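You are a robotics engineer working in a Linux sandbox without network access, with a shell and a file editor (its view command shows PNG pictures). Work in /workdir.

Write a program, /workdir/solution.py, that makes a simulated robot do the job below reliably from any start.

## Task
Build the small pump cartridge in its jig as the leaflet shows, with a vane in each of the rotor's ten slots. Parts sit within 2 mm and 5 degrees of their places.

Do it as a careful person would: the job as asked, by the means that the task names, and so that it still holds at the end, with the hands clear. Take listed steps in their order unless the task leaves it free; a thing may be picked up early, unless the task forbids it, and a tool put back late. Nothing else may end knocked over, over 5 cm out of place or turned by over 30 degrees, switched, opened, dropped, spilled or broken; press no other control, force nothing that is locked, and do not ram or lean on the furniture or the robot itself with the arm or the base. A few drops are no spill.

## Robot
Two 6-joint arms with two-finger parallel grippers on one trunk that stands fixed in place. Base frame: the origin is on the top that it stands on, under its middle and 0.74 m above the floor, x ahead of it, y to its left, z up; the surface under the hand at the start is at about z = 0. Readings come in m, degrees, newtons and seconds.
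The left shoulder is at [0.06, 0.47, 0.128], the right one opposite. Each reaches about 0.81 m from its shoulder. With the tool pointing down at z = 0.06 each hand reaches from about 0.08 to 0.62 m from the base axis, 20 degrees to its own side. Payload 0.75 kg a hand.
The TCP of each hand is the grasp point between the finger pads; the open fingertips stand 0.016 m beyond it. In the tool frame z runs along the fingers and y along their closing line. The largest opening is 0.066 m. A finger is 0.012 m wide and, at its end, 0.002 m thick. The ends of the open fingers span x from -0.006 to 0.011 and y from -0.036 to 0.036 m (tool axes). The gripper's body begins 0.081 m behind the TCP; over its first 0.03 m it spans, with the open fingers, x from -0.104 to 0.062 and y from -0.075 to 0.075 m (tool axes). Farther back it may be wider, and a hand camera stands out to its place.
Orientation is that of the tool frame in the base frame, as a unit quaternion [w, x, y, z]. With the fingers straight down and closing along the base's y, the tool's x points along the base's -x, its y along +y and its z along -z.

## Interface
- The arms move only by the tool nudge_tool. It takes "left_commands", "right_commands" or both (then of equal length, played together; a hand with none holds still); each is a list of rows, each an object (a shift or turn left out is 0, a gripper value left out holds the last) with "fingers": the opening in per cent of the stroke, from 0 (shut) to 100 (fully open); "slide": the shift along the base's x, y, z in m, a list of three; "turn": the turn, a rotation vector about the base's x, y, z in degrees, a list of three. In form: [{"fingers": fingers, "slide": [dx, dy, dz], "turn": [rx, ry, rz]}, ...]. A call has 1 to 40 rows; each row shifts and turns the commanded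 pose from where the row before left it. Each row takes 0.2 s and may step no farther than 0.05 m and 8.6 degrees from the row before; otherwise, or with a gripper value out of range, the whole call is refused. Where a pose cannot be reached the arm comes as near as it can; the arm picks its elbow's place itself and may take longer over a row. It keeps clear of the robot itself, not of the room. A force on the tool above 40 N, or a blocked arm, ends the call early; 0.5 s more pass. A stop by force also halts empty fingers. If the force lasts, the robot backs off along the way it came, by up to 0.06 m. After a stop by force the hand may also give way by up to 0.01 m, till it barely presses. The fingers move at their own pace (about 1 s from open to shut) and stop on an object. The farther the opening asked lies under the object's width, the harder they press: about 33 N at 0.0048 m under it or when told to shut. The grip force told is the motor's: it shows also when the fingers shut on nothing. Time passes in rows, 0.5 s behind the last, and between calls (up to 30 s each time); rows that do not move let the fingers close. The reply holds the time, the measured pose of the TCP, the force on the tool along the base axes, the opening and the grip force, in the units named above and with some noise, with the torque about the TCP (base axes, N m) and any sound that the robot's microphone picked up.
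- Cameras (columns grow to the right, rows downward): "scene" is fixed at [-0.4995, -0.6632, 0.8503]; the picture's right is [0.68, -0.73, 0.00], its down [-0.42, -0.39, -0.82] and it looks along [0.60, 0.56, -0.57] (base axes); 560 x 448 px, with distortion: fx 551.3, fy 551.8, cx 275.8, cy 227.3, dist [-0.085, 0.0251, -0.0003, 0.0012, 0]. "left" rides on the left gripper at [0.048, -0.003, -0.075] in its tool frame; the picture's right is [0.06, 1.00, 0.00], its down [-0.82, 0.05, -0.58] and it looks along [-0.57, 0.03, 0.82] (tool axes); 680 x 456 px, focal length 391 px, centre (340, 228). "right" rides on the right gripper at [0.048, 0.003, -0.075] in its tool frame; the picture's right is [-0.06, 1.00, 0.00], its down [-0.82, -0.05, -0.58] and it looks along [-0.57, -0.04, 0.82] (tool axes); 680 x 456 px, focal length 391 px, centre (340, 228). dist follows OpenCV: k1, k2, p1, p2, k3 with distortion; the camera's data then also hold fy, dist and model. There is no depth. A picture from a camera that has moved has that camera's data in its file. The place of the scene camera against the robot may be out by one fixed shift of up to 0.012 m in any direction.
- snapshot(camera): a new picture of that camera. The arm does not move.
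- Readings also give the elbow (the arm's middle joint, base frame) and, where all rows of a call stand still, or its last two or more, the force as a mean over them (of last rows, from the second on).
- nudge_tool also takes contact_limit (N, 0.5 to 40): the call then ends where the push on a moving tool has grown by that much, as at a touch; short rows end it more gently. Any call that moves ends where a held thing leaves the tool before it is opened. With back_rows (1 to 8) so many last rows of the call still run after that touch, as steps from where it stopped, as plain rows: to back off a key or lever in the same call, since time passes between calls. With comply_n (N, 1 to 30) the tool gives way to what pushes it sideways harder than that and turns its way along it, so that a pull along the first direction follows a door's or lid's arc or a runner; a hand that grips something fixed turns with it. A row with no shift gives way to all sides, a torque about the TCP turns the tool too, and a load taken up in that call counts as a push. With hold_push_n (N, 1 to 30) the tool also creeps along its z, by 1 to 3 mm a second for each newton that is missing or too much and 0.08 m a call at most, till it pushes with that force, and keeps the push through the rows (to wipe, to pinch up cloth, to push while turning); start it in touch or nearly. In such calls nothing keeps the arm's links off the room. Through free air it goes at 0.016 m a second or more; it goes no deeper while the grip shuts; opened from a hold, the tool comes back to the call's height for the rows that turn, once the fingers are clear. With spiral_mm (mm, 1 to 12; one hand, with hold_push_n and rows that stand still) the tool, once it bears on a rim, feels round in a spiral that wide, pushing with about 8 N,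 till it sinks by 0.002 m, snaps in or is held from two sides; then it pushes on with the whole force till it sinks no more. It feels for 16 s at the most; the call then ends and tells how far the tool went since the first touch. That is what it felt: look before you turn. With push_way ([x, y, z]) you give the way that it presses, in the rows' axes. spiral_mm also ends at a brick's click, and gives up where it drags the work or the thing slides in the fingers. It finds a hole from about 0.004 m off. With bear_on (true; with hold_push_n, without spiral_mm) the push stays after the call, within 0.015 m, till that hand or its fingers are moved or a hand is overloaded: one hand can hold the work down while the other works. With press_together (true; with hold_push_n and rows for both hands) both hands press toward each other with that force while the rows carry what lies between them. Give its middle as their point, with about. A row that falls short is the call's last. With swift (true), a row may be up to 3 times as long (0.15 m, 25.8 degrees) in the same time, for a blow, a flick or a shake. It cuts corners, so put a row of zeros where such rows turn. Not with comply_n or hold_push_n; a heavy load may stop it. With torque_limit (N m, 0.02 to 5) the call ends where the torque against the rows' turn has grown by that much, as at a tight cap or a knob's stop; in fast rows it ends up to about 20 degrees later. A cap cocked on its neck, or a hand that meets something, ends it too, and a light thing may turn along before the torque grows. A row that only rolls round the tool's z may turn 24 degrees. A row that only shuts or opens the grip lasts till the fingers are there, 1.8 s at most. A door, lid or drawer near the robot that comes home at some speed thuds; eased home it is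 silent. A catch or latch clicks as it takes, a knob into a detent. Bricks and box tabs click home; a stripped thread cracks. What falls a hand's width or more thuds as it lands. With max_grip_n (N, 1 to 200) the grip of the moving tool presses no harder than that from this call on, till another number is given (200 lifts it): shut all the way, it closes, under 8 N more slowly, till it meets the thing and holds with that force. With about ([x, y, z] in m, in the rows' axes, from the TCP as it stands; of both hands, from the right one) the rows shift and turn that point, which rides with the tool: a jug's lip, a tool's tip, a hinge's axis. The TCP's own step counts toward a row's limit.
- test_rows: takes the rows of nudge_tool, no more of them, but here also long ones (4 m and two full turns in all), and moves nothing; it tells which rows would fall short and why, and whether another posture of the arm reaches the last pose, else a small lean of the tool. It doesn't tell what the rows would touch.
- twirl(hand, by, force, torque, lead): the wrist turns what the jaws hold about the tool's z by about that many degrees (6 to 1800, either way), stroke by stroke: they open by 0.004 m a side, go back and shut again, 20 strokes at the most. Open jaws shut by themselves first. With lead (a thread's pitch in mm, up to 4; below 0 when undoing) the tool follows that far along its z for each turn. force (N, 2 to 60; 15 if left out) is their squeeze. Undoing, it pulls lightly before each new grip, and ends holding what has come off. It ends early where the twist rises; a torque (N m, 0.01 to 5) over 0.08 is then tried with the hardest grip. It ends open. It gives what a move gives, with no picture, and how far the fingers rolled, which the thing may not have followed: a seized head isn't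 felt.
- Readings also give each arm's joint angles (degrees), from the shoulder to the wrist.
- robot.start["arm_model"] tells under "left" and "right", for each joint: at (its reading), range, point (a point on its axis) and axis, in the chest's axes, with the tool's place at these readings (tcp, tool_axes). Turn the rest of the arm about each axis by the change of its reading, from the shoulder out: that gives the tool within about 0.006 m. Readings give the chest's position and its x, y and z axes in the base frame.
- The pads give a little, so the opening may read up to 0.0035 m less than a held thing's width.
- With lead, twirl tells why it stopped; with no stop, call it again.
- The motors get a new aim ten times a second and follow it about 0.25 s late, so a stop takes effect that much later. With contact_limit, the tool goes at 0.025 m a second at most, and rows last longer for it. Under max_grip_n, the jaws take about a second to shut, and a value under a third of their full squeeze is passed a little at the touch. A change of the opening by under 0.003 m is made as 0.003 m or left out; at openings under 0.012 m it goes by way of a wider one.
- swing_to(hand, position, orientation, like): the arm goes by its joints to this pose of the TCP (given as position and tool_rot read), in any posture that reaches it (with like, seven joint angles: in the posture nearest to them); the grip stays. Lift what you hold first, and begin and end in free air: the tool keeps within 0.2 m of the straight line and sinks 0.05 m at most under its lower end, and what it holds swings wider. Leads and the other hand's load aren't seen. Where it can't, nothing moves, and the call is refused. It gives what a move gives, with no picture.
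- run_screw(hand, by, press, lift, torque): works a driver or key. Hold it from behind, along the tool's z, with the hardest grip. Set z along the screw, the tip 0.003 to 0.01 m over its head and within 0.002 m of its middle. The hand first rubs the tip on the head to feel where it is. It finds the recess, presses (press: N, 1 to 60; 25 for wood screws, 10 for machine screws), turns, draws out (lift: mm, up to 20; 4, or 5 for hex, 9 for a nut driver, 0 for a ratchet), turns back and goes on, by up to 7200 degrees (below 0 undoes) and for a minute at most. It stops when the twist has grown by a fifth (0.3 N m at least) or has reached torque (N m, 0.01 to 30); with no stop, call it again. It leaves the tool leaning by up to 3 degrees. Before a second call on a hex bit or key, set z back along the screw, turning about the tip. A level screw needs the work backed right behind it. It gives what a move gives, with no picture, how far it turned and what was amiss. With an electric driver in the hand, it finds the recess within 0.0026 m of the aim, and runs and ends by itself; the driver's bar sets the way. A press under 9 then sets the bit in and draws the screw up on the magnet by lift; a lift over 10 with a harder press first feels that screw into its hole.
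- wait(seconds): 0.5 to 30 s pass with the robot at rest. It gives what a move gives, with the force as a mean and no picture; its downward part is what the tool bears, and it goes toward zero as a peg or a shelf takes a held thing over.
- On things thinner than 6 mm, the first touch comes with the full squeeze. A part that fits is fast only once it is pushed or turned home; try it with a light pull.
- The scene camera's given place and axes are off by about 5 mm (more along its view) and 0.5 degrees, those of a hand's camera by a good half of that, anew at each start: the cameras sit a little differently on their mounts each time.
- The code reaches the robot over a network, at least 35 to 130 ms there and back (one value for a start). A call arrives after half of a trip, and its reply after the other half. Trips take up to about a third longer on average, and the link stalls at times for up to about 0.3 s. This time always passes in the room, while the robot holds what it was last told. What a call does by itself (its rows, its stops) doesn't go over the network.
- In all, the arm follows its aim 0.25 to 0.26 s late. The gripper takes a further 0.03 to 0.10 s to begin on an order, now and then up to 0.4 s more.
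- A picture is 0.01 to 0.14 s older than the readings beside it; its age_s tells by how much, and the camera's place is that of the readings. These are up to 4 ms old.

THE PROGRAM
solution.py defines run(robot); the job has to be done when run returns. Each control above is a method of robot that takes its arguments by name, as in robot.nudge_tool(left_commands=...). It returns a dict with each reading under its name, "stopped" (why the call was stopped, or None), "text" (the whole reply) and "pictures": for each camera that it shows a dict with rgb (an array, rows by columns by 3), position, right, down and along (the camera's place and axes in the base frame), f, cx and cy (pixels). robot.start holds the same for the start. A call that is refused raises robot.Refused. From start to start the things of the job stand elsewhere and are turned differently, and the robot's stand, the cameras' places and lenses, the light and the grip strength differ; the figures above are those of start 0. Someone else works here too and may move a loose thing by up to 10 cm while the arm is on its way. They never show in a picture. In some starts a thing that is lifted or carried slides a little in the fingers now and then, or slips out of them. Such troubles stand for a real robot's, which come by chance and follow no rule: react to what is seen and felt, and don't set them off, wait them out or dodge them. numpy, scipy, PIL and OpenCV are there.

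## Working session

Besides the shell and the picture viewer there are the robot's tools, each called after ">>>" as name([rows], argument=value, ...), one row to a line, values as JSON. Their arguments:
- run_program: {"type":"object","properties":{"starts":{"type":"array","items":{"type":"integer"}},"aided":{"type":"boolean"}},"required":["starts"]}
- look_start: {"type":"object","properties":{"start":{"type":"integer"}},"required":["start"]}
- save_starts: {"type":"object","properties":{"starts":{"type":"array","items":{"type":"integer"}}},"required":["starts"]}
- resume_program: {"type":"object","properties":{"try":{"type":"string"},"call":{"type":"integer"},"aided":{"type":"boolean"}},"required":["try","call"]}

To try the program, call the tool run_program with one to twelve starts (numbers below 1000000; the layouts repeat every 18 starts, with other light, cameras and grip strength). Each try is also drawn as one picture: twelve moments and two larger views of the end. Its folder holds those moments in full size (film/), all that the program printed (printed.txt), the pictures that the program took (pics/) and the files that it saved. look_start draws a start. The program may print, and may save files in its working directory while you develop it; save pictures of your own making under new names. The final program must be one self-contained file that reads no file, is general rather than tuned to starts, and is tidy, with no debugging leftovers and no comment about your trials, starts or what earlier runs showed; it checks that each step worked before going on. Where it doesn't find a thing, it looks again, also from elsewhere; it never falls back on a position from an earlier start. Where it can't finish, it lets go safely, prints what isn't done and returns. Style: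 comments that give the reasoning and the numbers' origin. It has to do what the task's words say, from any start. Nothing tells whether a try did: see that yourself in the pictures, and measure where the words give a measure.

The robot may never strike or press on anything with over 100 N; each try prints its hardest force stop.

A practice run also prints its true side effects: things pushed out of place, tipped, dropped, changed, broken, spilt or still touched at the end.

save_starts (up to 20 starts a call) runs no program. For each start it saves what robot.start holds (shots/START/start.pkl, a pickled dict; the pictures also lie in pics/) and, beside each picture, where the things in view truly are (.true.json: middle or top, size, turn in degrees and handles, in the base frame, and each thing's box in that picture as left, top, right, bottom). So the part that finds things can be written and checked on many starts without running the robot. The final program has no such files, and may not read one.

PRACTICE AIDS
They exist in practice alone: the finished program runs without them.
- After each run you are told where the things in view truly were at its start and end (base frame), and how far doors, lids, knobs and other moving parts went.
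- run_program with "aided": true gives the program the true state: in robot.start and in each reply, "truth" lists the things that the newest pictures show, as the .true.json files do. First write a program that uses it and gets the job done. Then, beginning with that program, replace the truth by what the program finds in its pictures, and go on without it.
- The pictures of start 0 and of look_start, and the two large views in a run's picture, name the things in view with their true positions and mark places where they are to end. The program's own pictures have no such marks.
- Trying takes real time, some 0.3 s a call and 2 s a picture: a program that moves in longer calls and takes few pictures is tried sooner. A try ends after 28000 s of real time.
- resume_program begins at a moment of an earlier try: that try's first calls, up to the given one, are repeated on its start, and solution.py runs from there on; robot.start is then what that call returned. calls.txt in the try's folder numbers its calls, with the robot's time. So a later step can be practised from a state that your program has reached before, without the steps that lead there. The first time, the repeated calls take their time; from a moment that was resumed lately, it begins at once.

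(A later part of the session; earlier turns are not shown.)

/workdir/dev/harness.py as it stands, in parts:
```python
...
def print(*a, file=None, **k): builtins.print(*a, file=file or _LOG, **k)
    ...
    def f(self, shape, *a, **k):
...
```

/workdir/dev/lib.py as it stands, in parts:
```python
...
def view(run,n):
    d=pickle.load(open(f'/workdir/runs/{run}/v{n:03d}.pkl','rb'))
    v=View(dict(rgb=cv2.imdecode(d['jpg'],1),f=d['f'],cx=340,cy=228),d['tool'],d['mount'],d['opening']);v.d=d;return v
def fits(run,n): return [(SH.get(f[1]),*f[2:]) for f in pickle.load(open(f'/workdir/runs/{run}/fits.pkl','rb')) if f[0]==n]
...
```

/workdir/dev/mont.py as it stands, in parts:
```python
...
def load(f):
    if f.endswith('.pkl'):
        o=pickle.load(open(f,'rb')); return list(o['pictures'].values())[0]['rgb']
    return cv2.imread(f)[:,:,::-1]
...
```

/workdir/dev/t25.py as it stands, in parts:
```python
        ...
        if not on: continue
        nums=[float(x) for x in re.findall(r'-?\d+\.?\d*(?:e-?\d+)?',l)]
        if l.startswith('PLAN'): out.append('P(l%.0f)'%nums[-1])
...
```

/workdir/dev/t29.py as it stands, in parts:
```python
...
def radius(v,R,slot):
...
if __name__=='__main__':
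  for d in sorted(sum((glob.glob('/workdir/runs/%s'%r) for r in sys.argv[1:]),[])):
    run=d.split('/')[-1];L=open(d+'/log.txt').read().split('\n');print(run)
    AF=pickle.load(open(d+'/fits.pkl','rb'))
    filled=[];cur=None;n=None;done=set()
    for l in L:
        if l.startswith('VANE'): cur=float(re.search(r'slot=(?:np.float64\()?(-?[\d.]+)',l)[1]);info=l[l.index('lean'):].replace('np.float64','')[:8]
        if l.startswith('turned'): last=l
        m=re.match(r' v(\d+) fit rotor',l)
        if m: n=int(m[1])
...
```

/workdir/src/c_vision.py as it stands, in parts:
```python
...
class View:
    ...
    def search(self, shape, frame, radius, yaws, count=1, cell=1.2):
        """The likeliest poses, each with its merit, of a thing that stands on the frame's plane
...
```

```bash
cd /workdir && cat runs/046_start137/log.txt | cut -c1-220
```

```text
RADII start 1 due -3.0 -86:28.6 -50:27.6 -14:26.5 21:26.8 57:27.4 93:28.9 129:26.3 165:26.7 -158:26.6 -122:27.5
STROKE 90 34 28 -22 180 14 3 0 cost 5
   hover [33.4  1.1  1. ] [-5.7  4.5  0.3]
   touch [33.6  0.4 -0. ] [ 0.3 -2.   4.4]
   drag [32.1 -1.7 -1.5] [-5.2  7.8  7.8]
   press [32.  -2.  -1.6] [-3.8  8.6 14.1]
   dwell [32.  -2.1 -1.6] [-3.7  8.3 14.5]
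RADII after 3 due -2.5 -87:28.4 -51:27.1 -15:26.0 20:26.7 56:27.5 92:28.7 128:26.2 164:26.8 -159:26.7 -123:27.4
STROKE 90 34 28 -22 180 14 0 5 cost 2
   hover [33.9  0.   2.1] [ 0.9 -1.8  4.4]
   touch [32.8 -0.6 -0.1] [ 0.4 -1.2  4.3]
   drag [32.1 -1.4 -1.7] [-4.5  9.   9.6]
   press [32.1 -1.5 -1.8] [-7.4 13.4 13.2]
   wig [32.2 -1.6 -1.8] [-10.1  13.8  13.9]
   wig [32.1 -1.6 -1.7] [ 3.6  3.7 12.4]
   wig [32.2 -1.9 -1.5] [-10.5  12.8  14.2]
   wig [32.  -1.9 -1.3] [ 2.6  4.5 13.7]
   wig [32.1 -1.9 -1.4] [-5.   9.  13.6]
RADII after 5 due -2.1 -87:28.4 -51:27.0 -15:26.0 20:26.6 56:27.6 92:27.9 128:26.3 164:26.7 -159:26.5 -123:27.4
STROKE -90 33.5 28 -22 0 14 3 0 cost 2
   hover [32.8 -0.2  0.1] [-2.2  4.   0. ]
   touch [34.6 -0.1 -0.1] [-1.1  1.6 10.1]
   drag [32.3  1.  -1.2] [ 3.9 -5.5  8.4]
   press [32.   0.8 -1.4] [ 3.8 -6.3  7.7]
   press [32.1  0.8 -1.4] [ 3.9 -4.2 11.7]
   press [32.   0.9 -1.4] [ 2.  -0.7 13.1]
   dwell [32.1  0.8 -1.5] [ 2.1 -1.5 13.2]
RADII after 7 due -2.8 -87:28.9 -51:27.8 -15:26.5 20:26.7 56:27.1 92:27.3 128:25.9 164:26.5 -159:26.5 -123:28.0
STROKE -90 33.5 28 -22 0 14 0 5 cost 2
   hover [33.8  0.1  2.4] [-1.1  2.   1.2]
   touch [34.3  0.7 -0.8] [ 1.  -1.7  6.5]
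   drag [33.4  0.4 -0.8] [ 4.5 -6.8  7.1]
   press [33.5  0.4 -0.9] [ 4.2 -7.4  9.4]
   press [34.   0.8 -1.1] [ 3.1 -4.9 10.9]
   press [34.   0.8 -1.2] [ 3.2 -4.7 10.5]
   press [34.2  0.7 -1.2] [ 1.6 -3.7 12.4]
   wig [33.7  0.3 -1.1] [ 5.8 -6.4 12.3]
   wig [33.8  1.1 -1.3] [-5.9  3.7 12.8]
   wig [34.1  0.7 -1.1] [ 4.8 -6.1 11.9]
   wig [33.5  1.1 -1.3] [-4.3  3.3 11.9]
   wig [33.6  1.1 -1.3] [-0.4 -1.2 11.9]
RADII after 9 due -3.0 -86:28.4 -50:27.9 -14:26.5 21:26.7 57:27.1 93:27.4 129:25.6 165:26.5 -158:26.5 -122:27.9
STROKE 90 22.5 28 -22 180 20 6 0 cost 3
   hover [22.3  0.3  0. ] [-4.9  3.3 -0.8]
   touch [21.  -0.8  0. ] [ 1.3 -0.2  9.8]
   drag [22.  -0.4 -0.3] [ 4.  -7.3  6.5]
   press [23.5 -0.8 -1. ] [ 0.2 -1.8 13. ]
   press [23.5 -0.9 -1. ] [-1.6  0.9 17.8]
   press [23.3 -1.  -1.1] [-1.9  3.4 19.6]
   dwell [23.3 -1.1 -1.1] [-2.4  3.7 19.5]
RADII after 11 due -1.1 -88:28.4 -52:27.7 -16:26.3 19:26.8 55:27.2 91:28.2 127:26.0 163:26.6 -160:26.7 -124:27.8
STROKE 90 34 28 -22 180 20 6 0 cost 2
   hover [33.6 -0.1  1.7] [ 0.1 -1.3  3.1]
   touch [32.8 -1.   0.1] [ 1.  -0.4  6.3]
   drag [30.  -1.   0.4] [-6.1  7.9 10.1]
   press [29.7 -1.1  0.4] [-5.8 10.2 15.8]
   press [29.6 -1.3  0.3] [-6.4 11.  19.4]
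   dwell [29.6 -1.8 -0.1] [-5.  10.6 18.8]
RADII after 13 due -0.2 -89:28.0 -53:27.0 -17:26.0 18:26.5 54:27.3 90:26.8 126:26.4 162:26.9 -161:26.8 -125:27.5
```

```bash
cd /workdir/dev && cat > t30.py <<'E'
"""final vane radii by bearing from the station"""
from t29 import *
for d in sorted(sum((glob.glob('/workdir/runs/%s'%r) for r in sys.argv[1:]),[])):
    run=d.split('/')[-1];L=open(d+'/log.txt').read().split('\n')
    if 'EMPTY 0' not in L: continue
    AF=pickle.load(open(d+'/fits.pkl','rb'))
    i=L.index('EMPTY 0');ns=sorted({int(m[1]) for l in L[:i] for m in [re.match(r' v(\d+) fit rotor',l)] if m})[-2:]
    V=[l for l in L if l.startswith('VANE')];slots=[float(re.search(r'slot=(?:np.float64\()?(-?[\d.]+)',l)[1]) for l in V]
    slots=list(dict.fromkeys(slots[::-1]))
    rs=[]
    for n in ns:
        v=view(run,n);R=max([f for f in AF if f[0]==n and f[1]=='rotor'],key=lambda f:f[3])[2]
        rs.append([radius(v,R,s) or np.nan for s in slots])
    st=[l for l in L if l.startswith('STATION')][0]
    T=np.array([[float(x) for x in re.findall(r'-?\d+\.?\d*',l)] for a,l in zip(L,L[1:]) if l.startswith('turned') and a.startswith('  sink') and L[L.index(a)-1].startswith('turned')][:9])
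    print(run[-3:],st[8:22].ljust(15),' '.join('%.1f'%x for x in np.nanmin(rs,0)),' lean %d'%np.median([int(re.search(r'lean=(-?\d+)',l)[1]) for l in V]),np.round(T.mean(0),1) if len(T) else '')
E
python3 t30.py '040_*' '041_*' '042_*' '039_*' 2>&1 | grep -v Warn
```

```text
100 right (-90, 1,  26.5 27.3 26.3 26.3 26.6 26.7 26.4 26.6 26.5 27.0  lean -22 [ 0.1 -1.2 -3.  -1.5  0.9  0.  -5.6 -9.5 -0.3]
110 left (90, -1,   27.8 27.6 26.4 26.1 27.1 28.1 27.1 26.7 26.9 27.5  lean -15 [-0.3 -0.3 -1.  -0.6  0.9  0.  -4.4  6.9 -0. ]
115 right (-100, 1  26.3 28.2 27.3 26.1 27.7 25.4 25.5 25.8 25.6 27.0  lean -47 [ 1.1 -0.  -2.7  0.7  0.1 -0.  -5.3 -9.8  0.3]
t95 right (-110, 1  25.8 26.2 25.9 26.1 27.4 25.3 25.2 27.5 26.5 26.8  lean -34 [  0.    0.   -1.9   2.    0.2  -0.3  -4.7 -12.6   1.9]
t99 right (-110, 1  26.3 26.0 26.0 26.3 27.9 26.5 26.7 26.8 26.7  lean -34 [  1.2  -0.4  -0.1  -0.2  -0.5  -0.1  -4.4 -12.6   0.5]
120 right (-100, 1  25.6 26.2 27.4 26.9 26.7 27.1 27.0 26.5 25.8 26.8  lean -41 [ -0.2  -0.5  -0.7   1.3  -0.2  -0.2  -6.6 -15.8   2.4]
121 right (-90, 1,  26.0 28.7 26.9 26.4 26.4 26.5 26.0 25.6 25.7 26.4  lean -22 [ -0.6   0.3  -0.1   1.7  -0.3  -0.2  -5.6 -12.   -0.1]
122 right (-90, 1,  25.9 26.0 26.2 26.3 25.8 25.5 25.1 25.3 25.7 26.0  lean -22 [ -0.6   0.5  -1.1   1.9   0.4  -0.2  -4.6 -13.1  -0. ]
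123 right (-90, 1,  25.8 26.7 26.3 26.4 26.6 26.8 26.1 26.1 25.9 26.6  lean -18 [ -1.2   1.   -1.2   2.7   1.1  -0.2  -6.  -11.8  -0.5]
124 right (-90, 1,  27.2 26.6 26.4 26.5 27.0 27.4 26.4 26.6 26.8 27.2  lean -37 [ 1.9 -0.2  2.1  2.1 -2.7 -0.4 -1.2 -9.5  1.1]
125 right (-90, -1  25.7 27.5 26.6 26.4 27.0 28.3 27.8 26.5 26.6 27.7  lean -15 [  0.6  -0.7   3.7  -2.2  -1.2  -0.   -6.1 -16.1  -2.6]
126 right (-90, 1,  26.1 26.0 26.7 26.2 26.7 27.2 26.7 26.6 26.7 26.4  lean -22 [-0.7 -0.  -0.9  1.8  0.6 -0.3 -3.8 -7.9  0.4]
127 right (-90, 1,  25.8 27.5 25.9 26.4 26.2 26.5 26.6 26.5 26.5 26.9  lean -25 [  0.1  -1.1  -0.    0.   -1.1  -0.3  -4.9 -11.3   0.3]
128 left (90, -1,   25.7 25.9 26.3 26.3 27.2 28.2 27.5 26.5 26.7 27.4  lean -15 [-0.4 -0.3 -1.2 -0.7  0.8  0.2 -4.9  7.5 -0. ]
129 left (90, -1,   26.3 26.1 26.7 26.4 27.4 28.8 28.1 26.5 26.6 27.0  lean -25 [-0.3 -0.4 -2.5 -1.   0.9  0.4 -4.7  8.   0.3]
130 right (-90, -1  26.3 27.1 27.1 26.7 27.5 28.0 27.6 26.2 26.3 27.3  lean -15 [ -0.1  -1.4   3.2  -2.4   0.6   0.2  -3.8 -10.9  -1.9]
131 right (-110, 1  25.9 26.4 26.7 26.2 27.5 25.2 25.3 26.2 26.6 26.8  lean -34 [ -0.3   0.7  -0.9   2.3   0.2  -0.2  -6.6 -17.2   0.2]
132 right (-90, 1,  26.2 28.0 26.4 26.1 26.7 26.9 26.6 26.6 26.2 26.5  lean -22 [-0.5  0.2 -0.7  1.8 -0.2 -0.3 -4.3 -8.9  0.8]
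133 right (-100, 1  25.9 26.3 26.8 26.4 28.3 25.8 28.6 26.5 27.0 26.5  lean -47 [ 1.3  0.2 -1.9  1.1 -0.2 -0.3 -3.3 -6.8  0.9]
134 right (-90, 1,  26.6 26.5 26.1 26.4 26.8 26.8 27.2 26.7 26.8 26.8  lean -22 [ 0.6 -0.8  1.1  1.1 -2.5 -0.4 -3.2 -9.8  0.2]
135 right (-110, 1  26.5 25.7 27.7 26.6 27.9 26.2 26.3 26.2 26.4 26.6  lean -34 [  1.1  -0.5  -0.1   0.1  -0.8  -0.1  -6.2 -14.2   0.9]
136 right (-90, 1,  28.9 27.0 26.7 26.3 26.5 26.5 26.7 26.7 26.7 26.8  lean -22 [ 0.3 -1.1 -2.8 -1.5  0.9 -0.1 -5.3 -9.2 -0.1]
137 left (120, 1,   29.0 27.4 26.1 26.5 26.3 27.3 28.3 27.6 26.3 26.9  lean -8 [ 1.   1.2  1.9  1.6 -3.3 -0.  -7.8 10.8  0.3]
138 right (-100, 1  26.5 26.2 26.0 26.1 28.0 25.4 25.8 26.7 27.3 26.9  lean -41 [  1.2  -0.3   0.3   1.2  -0.7  -0.3  -4.8 -11.4   1.4]
139 right (-90, 1,  26.6 25.9 26.7 26.5 26.8 27.1 26.3 26.4 25.9 26.4  lean -22 [ -0.7   0.3  -0.7   1.6  -0.3  -0.3  -6.3 -12.3   0. ]
140 right (-90, 1,  26.1 26.3 26.8 26.1 25.7 25.5 25.7 26.6 27.2 26.2  lean -22 [ -1.    0.6  -1.2   2.    0.5  -0.3  -5.3 -14.6  -0.1]
141 right (-90, 1,  25.7 27.3 26.4 26.4 26.9 26.1 26.1 25.9 26.1 26.3  lean -18 [ -1.6   0.5  -0.7   2.4   1.   -0.3  -6.4 -13.4  -0.6]
142 right (-90, 1,  26.4 26.2 26.5 26.7 26.3 26.6 27.2 26.4 26.2 27.1  lean -34 [  0.6  -0.8   1.9   1.8  -2.5  -0.4  -2.7 -14.1   1.3]
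143 right (-90, -1  25.9 26.7 26.5 26.5 27.2 28.4 27.8 26.5 26.5 27.5  lean -15 [  1.3  -0.9   5.3  -2.5  -1.5   0.2  -5.3 -13.3  -2.4]
```

```bash
cd /workdir; ls; ls src dev old; wc -l src/*.py; cat dev/build.sh
```

```text
dev
old
pics
runs
shots
solution.py
src
start0
dev:
base.py
build.sh
cover.pkl
crop.py
e.py
e1.py
e2.py
e3.py
e4.py
e5.py
e6.py
e7.py
ed.py
finger.pkl
g1.py
g2.py
g3.py
g4.py
g5.py
g6.py
geo.py
harness.py
i1.py
i2.py
i3.py
i4.py
id.pkl
layouts.py
lib.py
mont.py
plate.pkl
plot.py
ring.pkl
rotor.pkl
s1.py
s2.py
s3.py
show.py
stat.py
sum.sh
t1.py
t10.py
t11.py
t12.py
t13.py
t14.py
t15.py
t16.py
t17.py
t18.py
t19.py
t2.py
t20.py
t21.py
t22.py
t23.py
t24.py
t25.py
t26.py
t27.py
t28.py
t29.py
t3.py
t30.py
t4.py
t5.py
t6.py
t7.py
t8.py
t9.py
u1.py
u2.py
u3.py
u4.py
vs.py
x1.py
x10.py
x11.py
x12.py
x13.py
x14.py
x14h.py
x2.py
x3.py
x4.py
x5.py
x6.py
x7.py
x8.py
x9.py

old:
src_021
src_025
src_029
src_030
src_032
src_039
src_042

src:
a_head.py
b_shapes.py
c_vision.py
d_arm.py
e_bench.py
f_parts.py
g_vanes.py
h_strays.py
i_run.py
   132 src/a_head.py
   205 src/b_shapes.py
   212 src/c_vision.py
   310 src/d_arm.py
   146 src/e_bench.py
   405 src/f_parts.py
   336 src/g_vanes.py
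   192 src/h_strays.py
    24 src/i_run.py
  1962 total
#!/bin/sh
# build.sh            -> final program;  build.sh dev [extra.py] -> with the harness
cd /workdir
if [ "$1" = dev ]; then shift; cat src/*.py dev/harness.py "$@" > solution.py; else cat src/*.py | grep -v '#D$' > solution.py; fi
python3 -c "compile(open('solution.py').read(),'s','exec')"
```

```bash
cd /workdir; cat src/g_vanes.py
```

```text
# ---------------------------------------------------------------- the vanes
# Every vane goes in at the same side of the ring, where the cam leaves the most room and the
# slot lies in the arm's own plane, so that the shoulder's and elbow's errors run along the slot.
# The vane then serves as a handle to turn the next slot there.

VANE_GRIP = 8.0                    # how far the pads reach down a vane
VANE_OPENING = 16.0
SLOT_HOME = 25.6                   # radius of a vane's middle at the slot's foot
SLOTS = np.arange(10) * SLOT_PITCH
ALL_POCKETS = range(len(POCKETS))
# Its camera sees a held vane along the pads, and so cannot tell whether it has turned between them.
# Where it does not go in, its end is taken to lie off by these amounts in turn; a slot has 4 mm to spare.
GUESSES = (0, 0, -2.5, 2.5, 0, -5.5, 5.5, -2.5, 2.5, -8.5, 8.5)
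LEANS = (-22, -15, -28, -34, -41, -47, -8, 0)   # leaning back, the camera sees under the fingers and the arm reaches farther
# way: in which the rotor is turned; costs: of bringing a vane there, for each pocket
Station = namedtuple("Station", "arm bearing way costs")
# number, side: the pocket, and from where it is approached; slot: its bearing on the rotor;
# facing: the vane's bearing against the slot's; turn: of the rotor afterwards
Move = namedtuple("Move", "cost number side lean slot facing turn")


def vane_grasp(lean):
    return grasp_at(UP * BODY, VANE_GRIP, 0, lean)


def aim_radius(angle):
    """Where a vane's middle goes in at a bearing in the jig: halfway from the slot's foot to the cam's chamfer."""
    return (SLOT_FOOT + cam_radius(angle) + 0.4) / 2


def in_slot(frame, slot, radius, height, facing):
    """A vane's pose at a slot's bearing. Facing 180, its x points inward and the camera stays outside."""
    return frame @ level(polar(radius, slot, height), slot + facing)


def as_gripped(arm, grasp, seen):
    """A vane's pose in the tool frame. The pads set its plane; only its place and turn in that
    plane are as they were seen."""
    offset = twist_to(np.eye(4), grasp @ inv(arm.pose) @ seen)
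    return inv(grasp) @ nudged(np.eye(4), offset * [1, 0, 1, 0, 1, 0])


def feed(arm, shape, held, mouth, see, deepest=BODY, short=2.5):
    """Lowers a held vane into an opening until the fingertips are 5 mm above it; let go, it slides
    the rest. mouth() is the pose in which it meets the opening, and see(view, others) renews that.
    The push is too light to turn it between the pads, so it has gone in if the hand gets down,
    or stays no more than short above. Returns its pose in the tool frame and how deep it is."""
    for guess in GUESSES:
        hover = raised(mouth(), 10) @ inv(held)
        if norm(twist_to(arm.pose, hover)) > 20:
            arm.travel(raised(hover, 12))
        arm.come_down(hover, 2.0, tries=2)
        view = arm.look()
        vane = view.fit(shape, view.tool @ held, [0.03, 0.4, 0.03, 0.7, 0.05, 0.5])
        print('held', guess, twist_to(np.eye(4), inv(view.tool @ held) @ vane.pose))  #D
        seen = inv(view.tool) @ vane.pose if vane.score > FAIR else held
        if see(view, [(shape, view.tool @ seen)]):
            seen = seen @ pose([guess, 0, 0])
            goal = mouth() @ inv(seen)
            depth = min(deepest, apply(goal, gripper_hull(0))[:, 2].min() - mouth()[2, 3] - 5)
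            touch_down(arm, goal)
            if sink(arm, goal[2, 3] - depth, PUSH, goal[2, 3] - PUSH) < short:
                return seen, depth
        arm.lift(14 + (mouth() - arm.pose @ held)[2, 3])
    raise Trouble("it does not go in")


def slot_is_filled(view, rotor, slot):
    """An empty slot has under 0.7 of the brightness of the rotor's top beside it, a vane's end
    over 1.0. None if the view does not show the slot."""
    inside = apply(rotor, [polar(radius, slot, BODY) for radius in np.arange(25, 29.1, 0.5)])
    beside = apply(rotor, [polar(radius, slot + off, BODY) for radius in (24, 26, 28) for off in (-14, 14)])
    if not view.unhidden(np.vstack([inside, beside]), [(PLATE, rotor @ pose(-UP * PLATE_TOP))]).all():
        return None
    inside, beside = (np.median(view.colours(view.project(points)[None]).mean(2)) for points in (inside, beside))
    print('   slot', slot, round(inside), round(beside))  #D
    return inside > 0.8 * beside


class VaneFitter(Builder):
    """Also brings the vanes from their block into the rotor's slots."""

    def __init__(self, robot):
        super().__init__(robot)
        self.stock = set(ALL_POCKETS)   # the pockets that hold a vane
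        self.empty = list(SLOTS)        # bearings of the empty slots, on the rotor

    @property
    def rotor(self):
        return self.places["jig"] @ self.built["rotor"][1]

    @property
    def turned(self):
        return yaw_of(self.built["rotor"][1])

    @property
    def turn_due(self):
        """The least turn after which the rotor stands as the leaflet draws it: a slot on the cam's long axis."""
        return wrap(90 - self.turned, SLOT_PITCH)

    def in_pocket(self, number, side=0):
        return self.places["block"] @ level(POCKETS[number], side)

    def over_pocket(self, number, side, lean):
        """The tool's pose for the last look at a vane; from a little behind, its faces show."""
        return raised(backed(self.in_pocket(number, side) @ pose([-10, 0, 0]) @ vane_grasp(lean), HOVER - 15), 15)

    # ------------------------------------------------------------ taking stock

    def see_rotor(self, view, others=()):
        """Renews the jig's place, the rotor's turn on the shaft and its place within its bore's play."""
        if not self.see_jig(view, others):
            return False
        jig = self.places["jig"]
        expected, others = jig @ level(UP * PLATE_TOP, self.turned), [(self.stack(["rotor"]), jig), *others]
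        sighting = best_of(ROTOR, [view.fit(ROTOR, expected, [0.5, 0.5, 0.5, 0.4, 0.4, 3], others),
                                   view.find(ROTOR, expected, 2, [0.5, 0.5, 0.5, 0.4, 0.4, 10], others=others)])
        if sighting.score > FAIR:
            self.built["rotor"] = ROTOR, inv(jig) @ sighting.pose
        return sighting.score > FAIR

    def see_block(self, view, others=()):
        """Renews the block's place, if the view shows it about where it was."""
        others = [(VANE, self.in_pocket(number)) for number in self.stock] + list(others)
        sighting = view.find(BLOCK, upright(self.places["block"]), 15, LEVEL, 4, others)
        if sighting.score < GOOD or sighting.seen < 60:
            return False
        self.places["block"] = sighting.pose
        return True

    def see_vane(self, view, number, side=0):
        """The vane in a pocket. It has play there, and may lean towards either face by 5 degrees."""
        return max((view.fit(VANE, self.in_pocket(number, side) @ pose(axes=rot([lean, 0, 0])),
                             [0.7, 0.7, 0.3, 0.5, 0.5, 2], [(BLOCK, self.places["block"])], (4, 3, 2, 2))
                    for lean in (0, -4, 4)), key=lambda s: s.score)

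    def count_slots(self, arm):
        """Looks from above which of the ten slots are empty."""
        self.ready(arm)
        votes = {slot: [] for slot in SLOTS}
        for view in self.views_of(arm, apply(self.places["jig"], UP * STACK_TOP), (150, 160, 170, 180)):
            if self.see_rotor(view):
                for slot in SLOTS:
                    votes[slot] += [vote for vote in [slot_is_filled(view, self.rotor, slot)] if vote is not None]
            if all(abs(2 * sum(vote) - len(vote)) >= 2 for vote in votes.values()):
                break
        if not all(votes.values()):
            raise Trouble("the rotor's slots cannot be made out")
        self.empty = [slot for slot in SLOTS if np.mean(votes[slot]) <= 0.5]

    def count_pockets(self, arm):
        """Finds the block and looks which pockets hold a vane. From over 20 degrees off the vertical,
        a full pocket scores 0.38 at the least and an empty one at the most; in doubt, the count stays."""
        self.locate(arm, BLOCK)
        unknown = set(ALL_POCKETS)
        for view in self.views_of(arm, apply(self.places["block"], UP * BLOCK_TOP), (200, 220, 200), OBLIQUE):
            if self.see_block(view):
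                for number in sorted(unknown):
                    vane = self.see_vane(view, number)
                    oblique = unit((view.camera - vane.pose)[:3, 3])[2] < np.cos(np.radians(20))
                    if oblique and vane.seen >= 60 and not 0.3 < vane.score < FAIR:
                        unknown.remove(number)
                        self.stock = self.stock | {number} if vane.score > 0.3 else self.stock - {number}
            if not unknown:
                break
        print('STOCK', sorted(self.stock), 'unknown', unknown)  #D

    # ------------------------------------------------------------ planning

    def pocket_cost(self, arm, number, lean):
        """How awkward it is to take a vane, and the side from which it is best done."""
        def cost(side):
            goal = self.in_pocket(number, side) @ vane_grasp(lean)
            return (self.cost(arm, goal, VANE_OPENING, ["block"]) + arm.strain(raised(goal, 50))
                    + self.cost(arm, self.over_pocket(number, side, lean), VANE_OPENING, ["block"]) / 2)
        return min((cost(side), side) for side in (0, 180))

    def slot_cost(self, arm, there, turn, lean, facing=180):
        """How awkward it is to put a vane in at a bearing in the jig, and to turn the rotor with it."""
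        jig = self.places["jig"]
        entry = in_slot(jig, there, aim_radius(there), STACK_TOP + 20, facing) @ vane_grasp(lean)
        end = in_slot(jig, there + turn, SLOT_HOME, STACK_TOP - 10, facing) @ vane_grasp(lean)
        cost = sum(self.cost(arm, T, VANE_OPENING, ["jig"]) for T in (entry, end))
        if cost == np.inf or abs(arm.chain.solve(entry) - arm.chain.solve(end)).max() > 180:
            return np.inf
        askew = wrap(yaw_of(jig) + there - bearing(arm.chain.shoulder - jig[:3, 3]), 180)
        return cost + 0.3 * (abs(askew) + abs(wrap(there - 90, 180)) + abs(lean - LEANS[0])) + 30 * (facing == 0)

    def choose_station(self):
        """The arm, bearing and way that suit the remaining vanes and the empty slots best."""
        options, empty = [], np.array(self.empty) + self.turned
        for arm in self.arms:
            pockets = np.array([[self.pocket_cost(arm, number, lean)[0] for lean in LEANS] for number in ALL_POCKETS])
            if pockets.min() > FAR:
                continue
            first = min(self.slot_cost(arm, there, 0, lean, facing)
                        for there, lean, facing in product(empty, LEANS, (180, 0)))
            for side, off, way in product((-90, 90), range(-30, 31, 10), (-1, 1)):
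                costs = (pockets + [self.slot_cost(arm, side + off, way * SLOT_PITCH, lean) for lean in LEANS]).min(1)
                if max(first, costs.min()) < FAR:
                    total = (np.minimum(costs[list(self.stock or ALL_POCKETS)], 2 * AWKWARD).mean()
                             + max(0, first - AWKWARD / 2) + 0.3 * abs(wrap(empty - side - off)).min())
                    options.append((total, Station(arm, side + off, way, costs)))
        if not options:
            raise Trouble("no arm reaches both the vanes and the jig")
        return min(options, key=lambda option: option[0])[1]

    def choose_move(self, station):
        """The easiest way of bringing a vane into an empty slot: best into one at the station, and
        with the turn that brings the next one there or, at last, the rotor to its place."""
        arm, best = station.arm, Move(FAR, *[None] * 6)
        pockets = {lean: min((*self.pocket_cost(arm, number, lean), number) for number in self.stock) for lean in LEANS}
        to_station = {slot: wrap(station.bearing - self.turned - slot) for slot in self.empty}
        for slot in sorted(self.empty, key=lambda slot: abs(to_station[slot])):
            wanted = min((turn for other, turn in to_station.items() if other != slot),
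                         key=lambda turn: abs(turn - station.way * SLOT_PITCH / 2), default=self.turn_due)
            wanted = np.clip(wanted, -1.5 * SLOT_PITCH, 1.5 * SLOT_PITCH)
            for lean, facing, turn in product(LEANS, (180, 0), (wanted, 0)):
                cost, side, number = pockets[lean]
                cost += 0.6 * abs(to_station[slot]) + 2 * abs(wanted - turn)
                if cost < best.cost:
                    cost += self.slot_cost(arm, slot + self.turned, turn, lean, facing)
                if cost < best.cost:
                    best = Move(cost, number, side, lean, slot, facing, turn)
        if best.number is None:
            raise Trouble("one of them is out of reach")
        return best

    # ------------------------------------------------------------ one vane

    def take_vane(self, arm, number, side, lean):
        """Grips the vane in a pocket and returns its pose in the tool frame."""
        grasp = vane_grasp(lean)
        view = arm.look_from(self.over_pocket(number, side, lean), VANE_OPENING)
        if not self.see_block(view):
            raise Trouble("the block is no longer where it was")
        self.stock.remove(number)
        vane, pocket = self.see_vane(view, number, side), self.in_pocket(number, side)
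        if vane.score < FAIR:
            raise Trouble("its pocket is empty")
        standing = nudged(pocket, twist_to(pocket, vane.pose) * [1, 1, 1, 0, 0, 1])   # as the pads will set it up
        reach_for(arm, standing @ grasp, UP * (VANE_GRIP + 5), 0.8)
        arm.take_hold(VANE_THICKNESS)
        return as_gripped(arm, grasp, standing)

    def pocket(self, arm, shape, held, number, side):
        """Stands a held vane in a pocket."""
        feed(arm, shape, held, lambda: raised(self.in_pocket(number, side), BLOCK_TOP - POCKETS[number][2]),
             self.see_block, deepest=10, short=5.5)
        arm.let_go(30)
        self.stock.add(number)

    def relay(self, station):
        """Moves vanes into handier pockets, with either arm, where that is easier than bringing
        them straight to the station. Returns whether it moved any."""
        def easiest(arm, number):
            return min((taking + placing + station.costs[pocket], lean, side, pocket, pocket_side)
                       for lean in LEANS for taking, side in [self.pocket_cost(arm, number, lean)]
                       for pocket in set(ALL_POCKETS) - self.stock
                       for placing, pocket_side in [self.pocket_cost(arm, pocket, lean)])
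        before = set(self.stock)
        for number in sorted(self.stock, key=lambda number: -station.costs[number])[:len(POCKETS) - len(self.stock)]:
            arm = min(self.arms, key=lambda arm: easiest(arm, number))
            if easiest(arm, number)[0] >= min(FAR, station.costs[number]):
                continue
            if arm is not self.active:
                self.ready(arm)
                self.locate(arm, BLOCK)
            _, lean, side, pocket, pocket_side = easiest(arm, number)
            print('RELAY', arm.side, number, _, lean, side, pocket, pocket_side)  #D
            held = self.take_vane(arm, number, side, lean)
            arm.lift(45)
            self.pocket(arm, VANE, held, pocket, pocket_side)
        return self.stock != before

    def turn_rotor(self, arm, move, held, depth):
        """Leads the vane round, and inward to its slot's foot so that it stays off the cam."""
        def tool_at(turn, radius):
            return in_slot(self.rotor, move.slot + turn, radius, BODY - depth, move.facing) @ inv(held)
        poses = list(map(tool_at, np.linspace(0, move.turn, 13),
                         np.linspace(aim_radius(move.slot + self.turned), SLOT_HOME, 13)))
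        twists = [twist_to(a, b) for a, b in zip(poses, poses[1:])]
        arm.play([arm.slack(twists[0])] + twists)
        print('turned', twist_to(np.eye(4), inv(poses[-1] @ held) @ arm.pose @ held), arm.force)  #D
        if sink(arm, poses[-1][2, 3] + 3, PUSH) > 5:   # far out, the joints' play may lift the hand on the way
            raise Trouble("it has come out of its slot")
        # Friction keeps the arm about 2 mm short of its command.
        arm.creep(twist_to(arm.pose, tool_at(move.turn, SLOT_HOME - 2)) * [1, 1, 0, 0, 0, 1], step=1.5)
        print('turned', twist_to(np.eye(4), inv(poses[-1] @ held) @ arm.pose @ held), arm.force)  #D
        self.built["rotor"] = ROTOR, self.built["rotor"][1] @ level((0, 0, 0), move.turn)

    def fit_vane(self, arm, move):
        """Brings a vane from its pocket into a slot, turns the rotor on with it, and looks whether it is in."""
        def mouth():
            return in_slot(self.rotor, move.slot, aim_radius(move.slot + self.turned), BODY, move.facing)
        print('VANE', move, round(move.slot + self.turned))  #D
        held = self.take_vane(arm, move.number, move.side, move.lean)
        try:
            arm.lift(45)
            held, depth = feed(arm, VANE, held, mouth, self.see_rotor)
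            self.turn_rotor(arm, move, held, depth)
        except Trouble:
            if arm.holding:
                self.pocket(arm, VANE, held, move.number, move.side)
            raise
        arm.let_go(30)
        view = arm.look()
        if self.see_rotor(view) and slot_is_filled(view, self.rotor, move.slot):
            self.empty.remove(move.slot)
            return
        before = len(self.empty)
        self.count_slots(arm)
        if len(self.empty) >= before:
            raise Trouble("it has not ended up in its slot")

    def set_rotor(self):
        """The rotor turns freely on its shaft. From 2 degrees off its place it is turned there by the
        friction of both fingertips, set on its top between the slots."""
        arm, opening = self.active, 50.0
        for view in self.views_of(arm, apply(arm.jig, UP * STACK_TOP), (150, 170) * 3):
            if not self.see_rotor(view):
                continue
            print('ROTOR', round(self.turn_due, 1))  #D
            if abs(self.turn_due) < 2:
                return
            goal = min((self.rotor @ level(UP * BODY, yaw) @ edge_grasp(lean, 3) for yaw, lean in product(SLOTS, LEANS)),
                       key=lambda T: self.cost(arm, T, opening, ["jig"]) + 20 * abs(T[0, 2]) + 20 * abs(T[1, 2]))
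            with tolerating("The rotor"):
                arm.travel(raised(goal, 25), opening)
                touch_down(arm, goal)
                print('touched', twist_to(goal, arm.pose), arm.force, tilt_of(goal))  #D
                swivel(arm, self.rotor, self.turn_due)
            arm.lift(30)
        print("Not done: turning the rotor to the leaflet's angle.")
```

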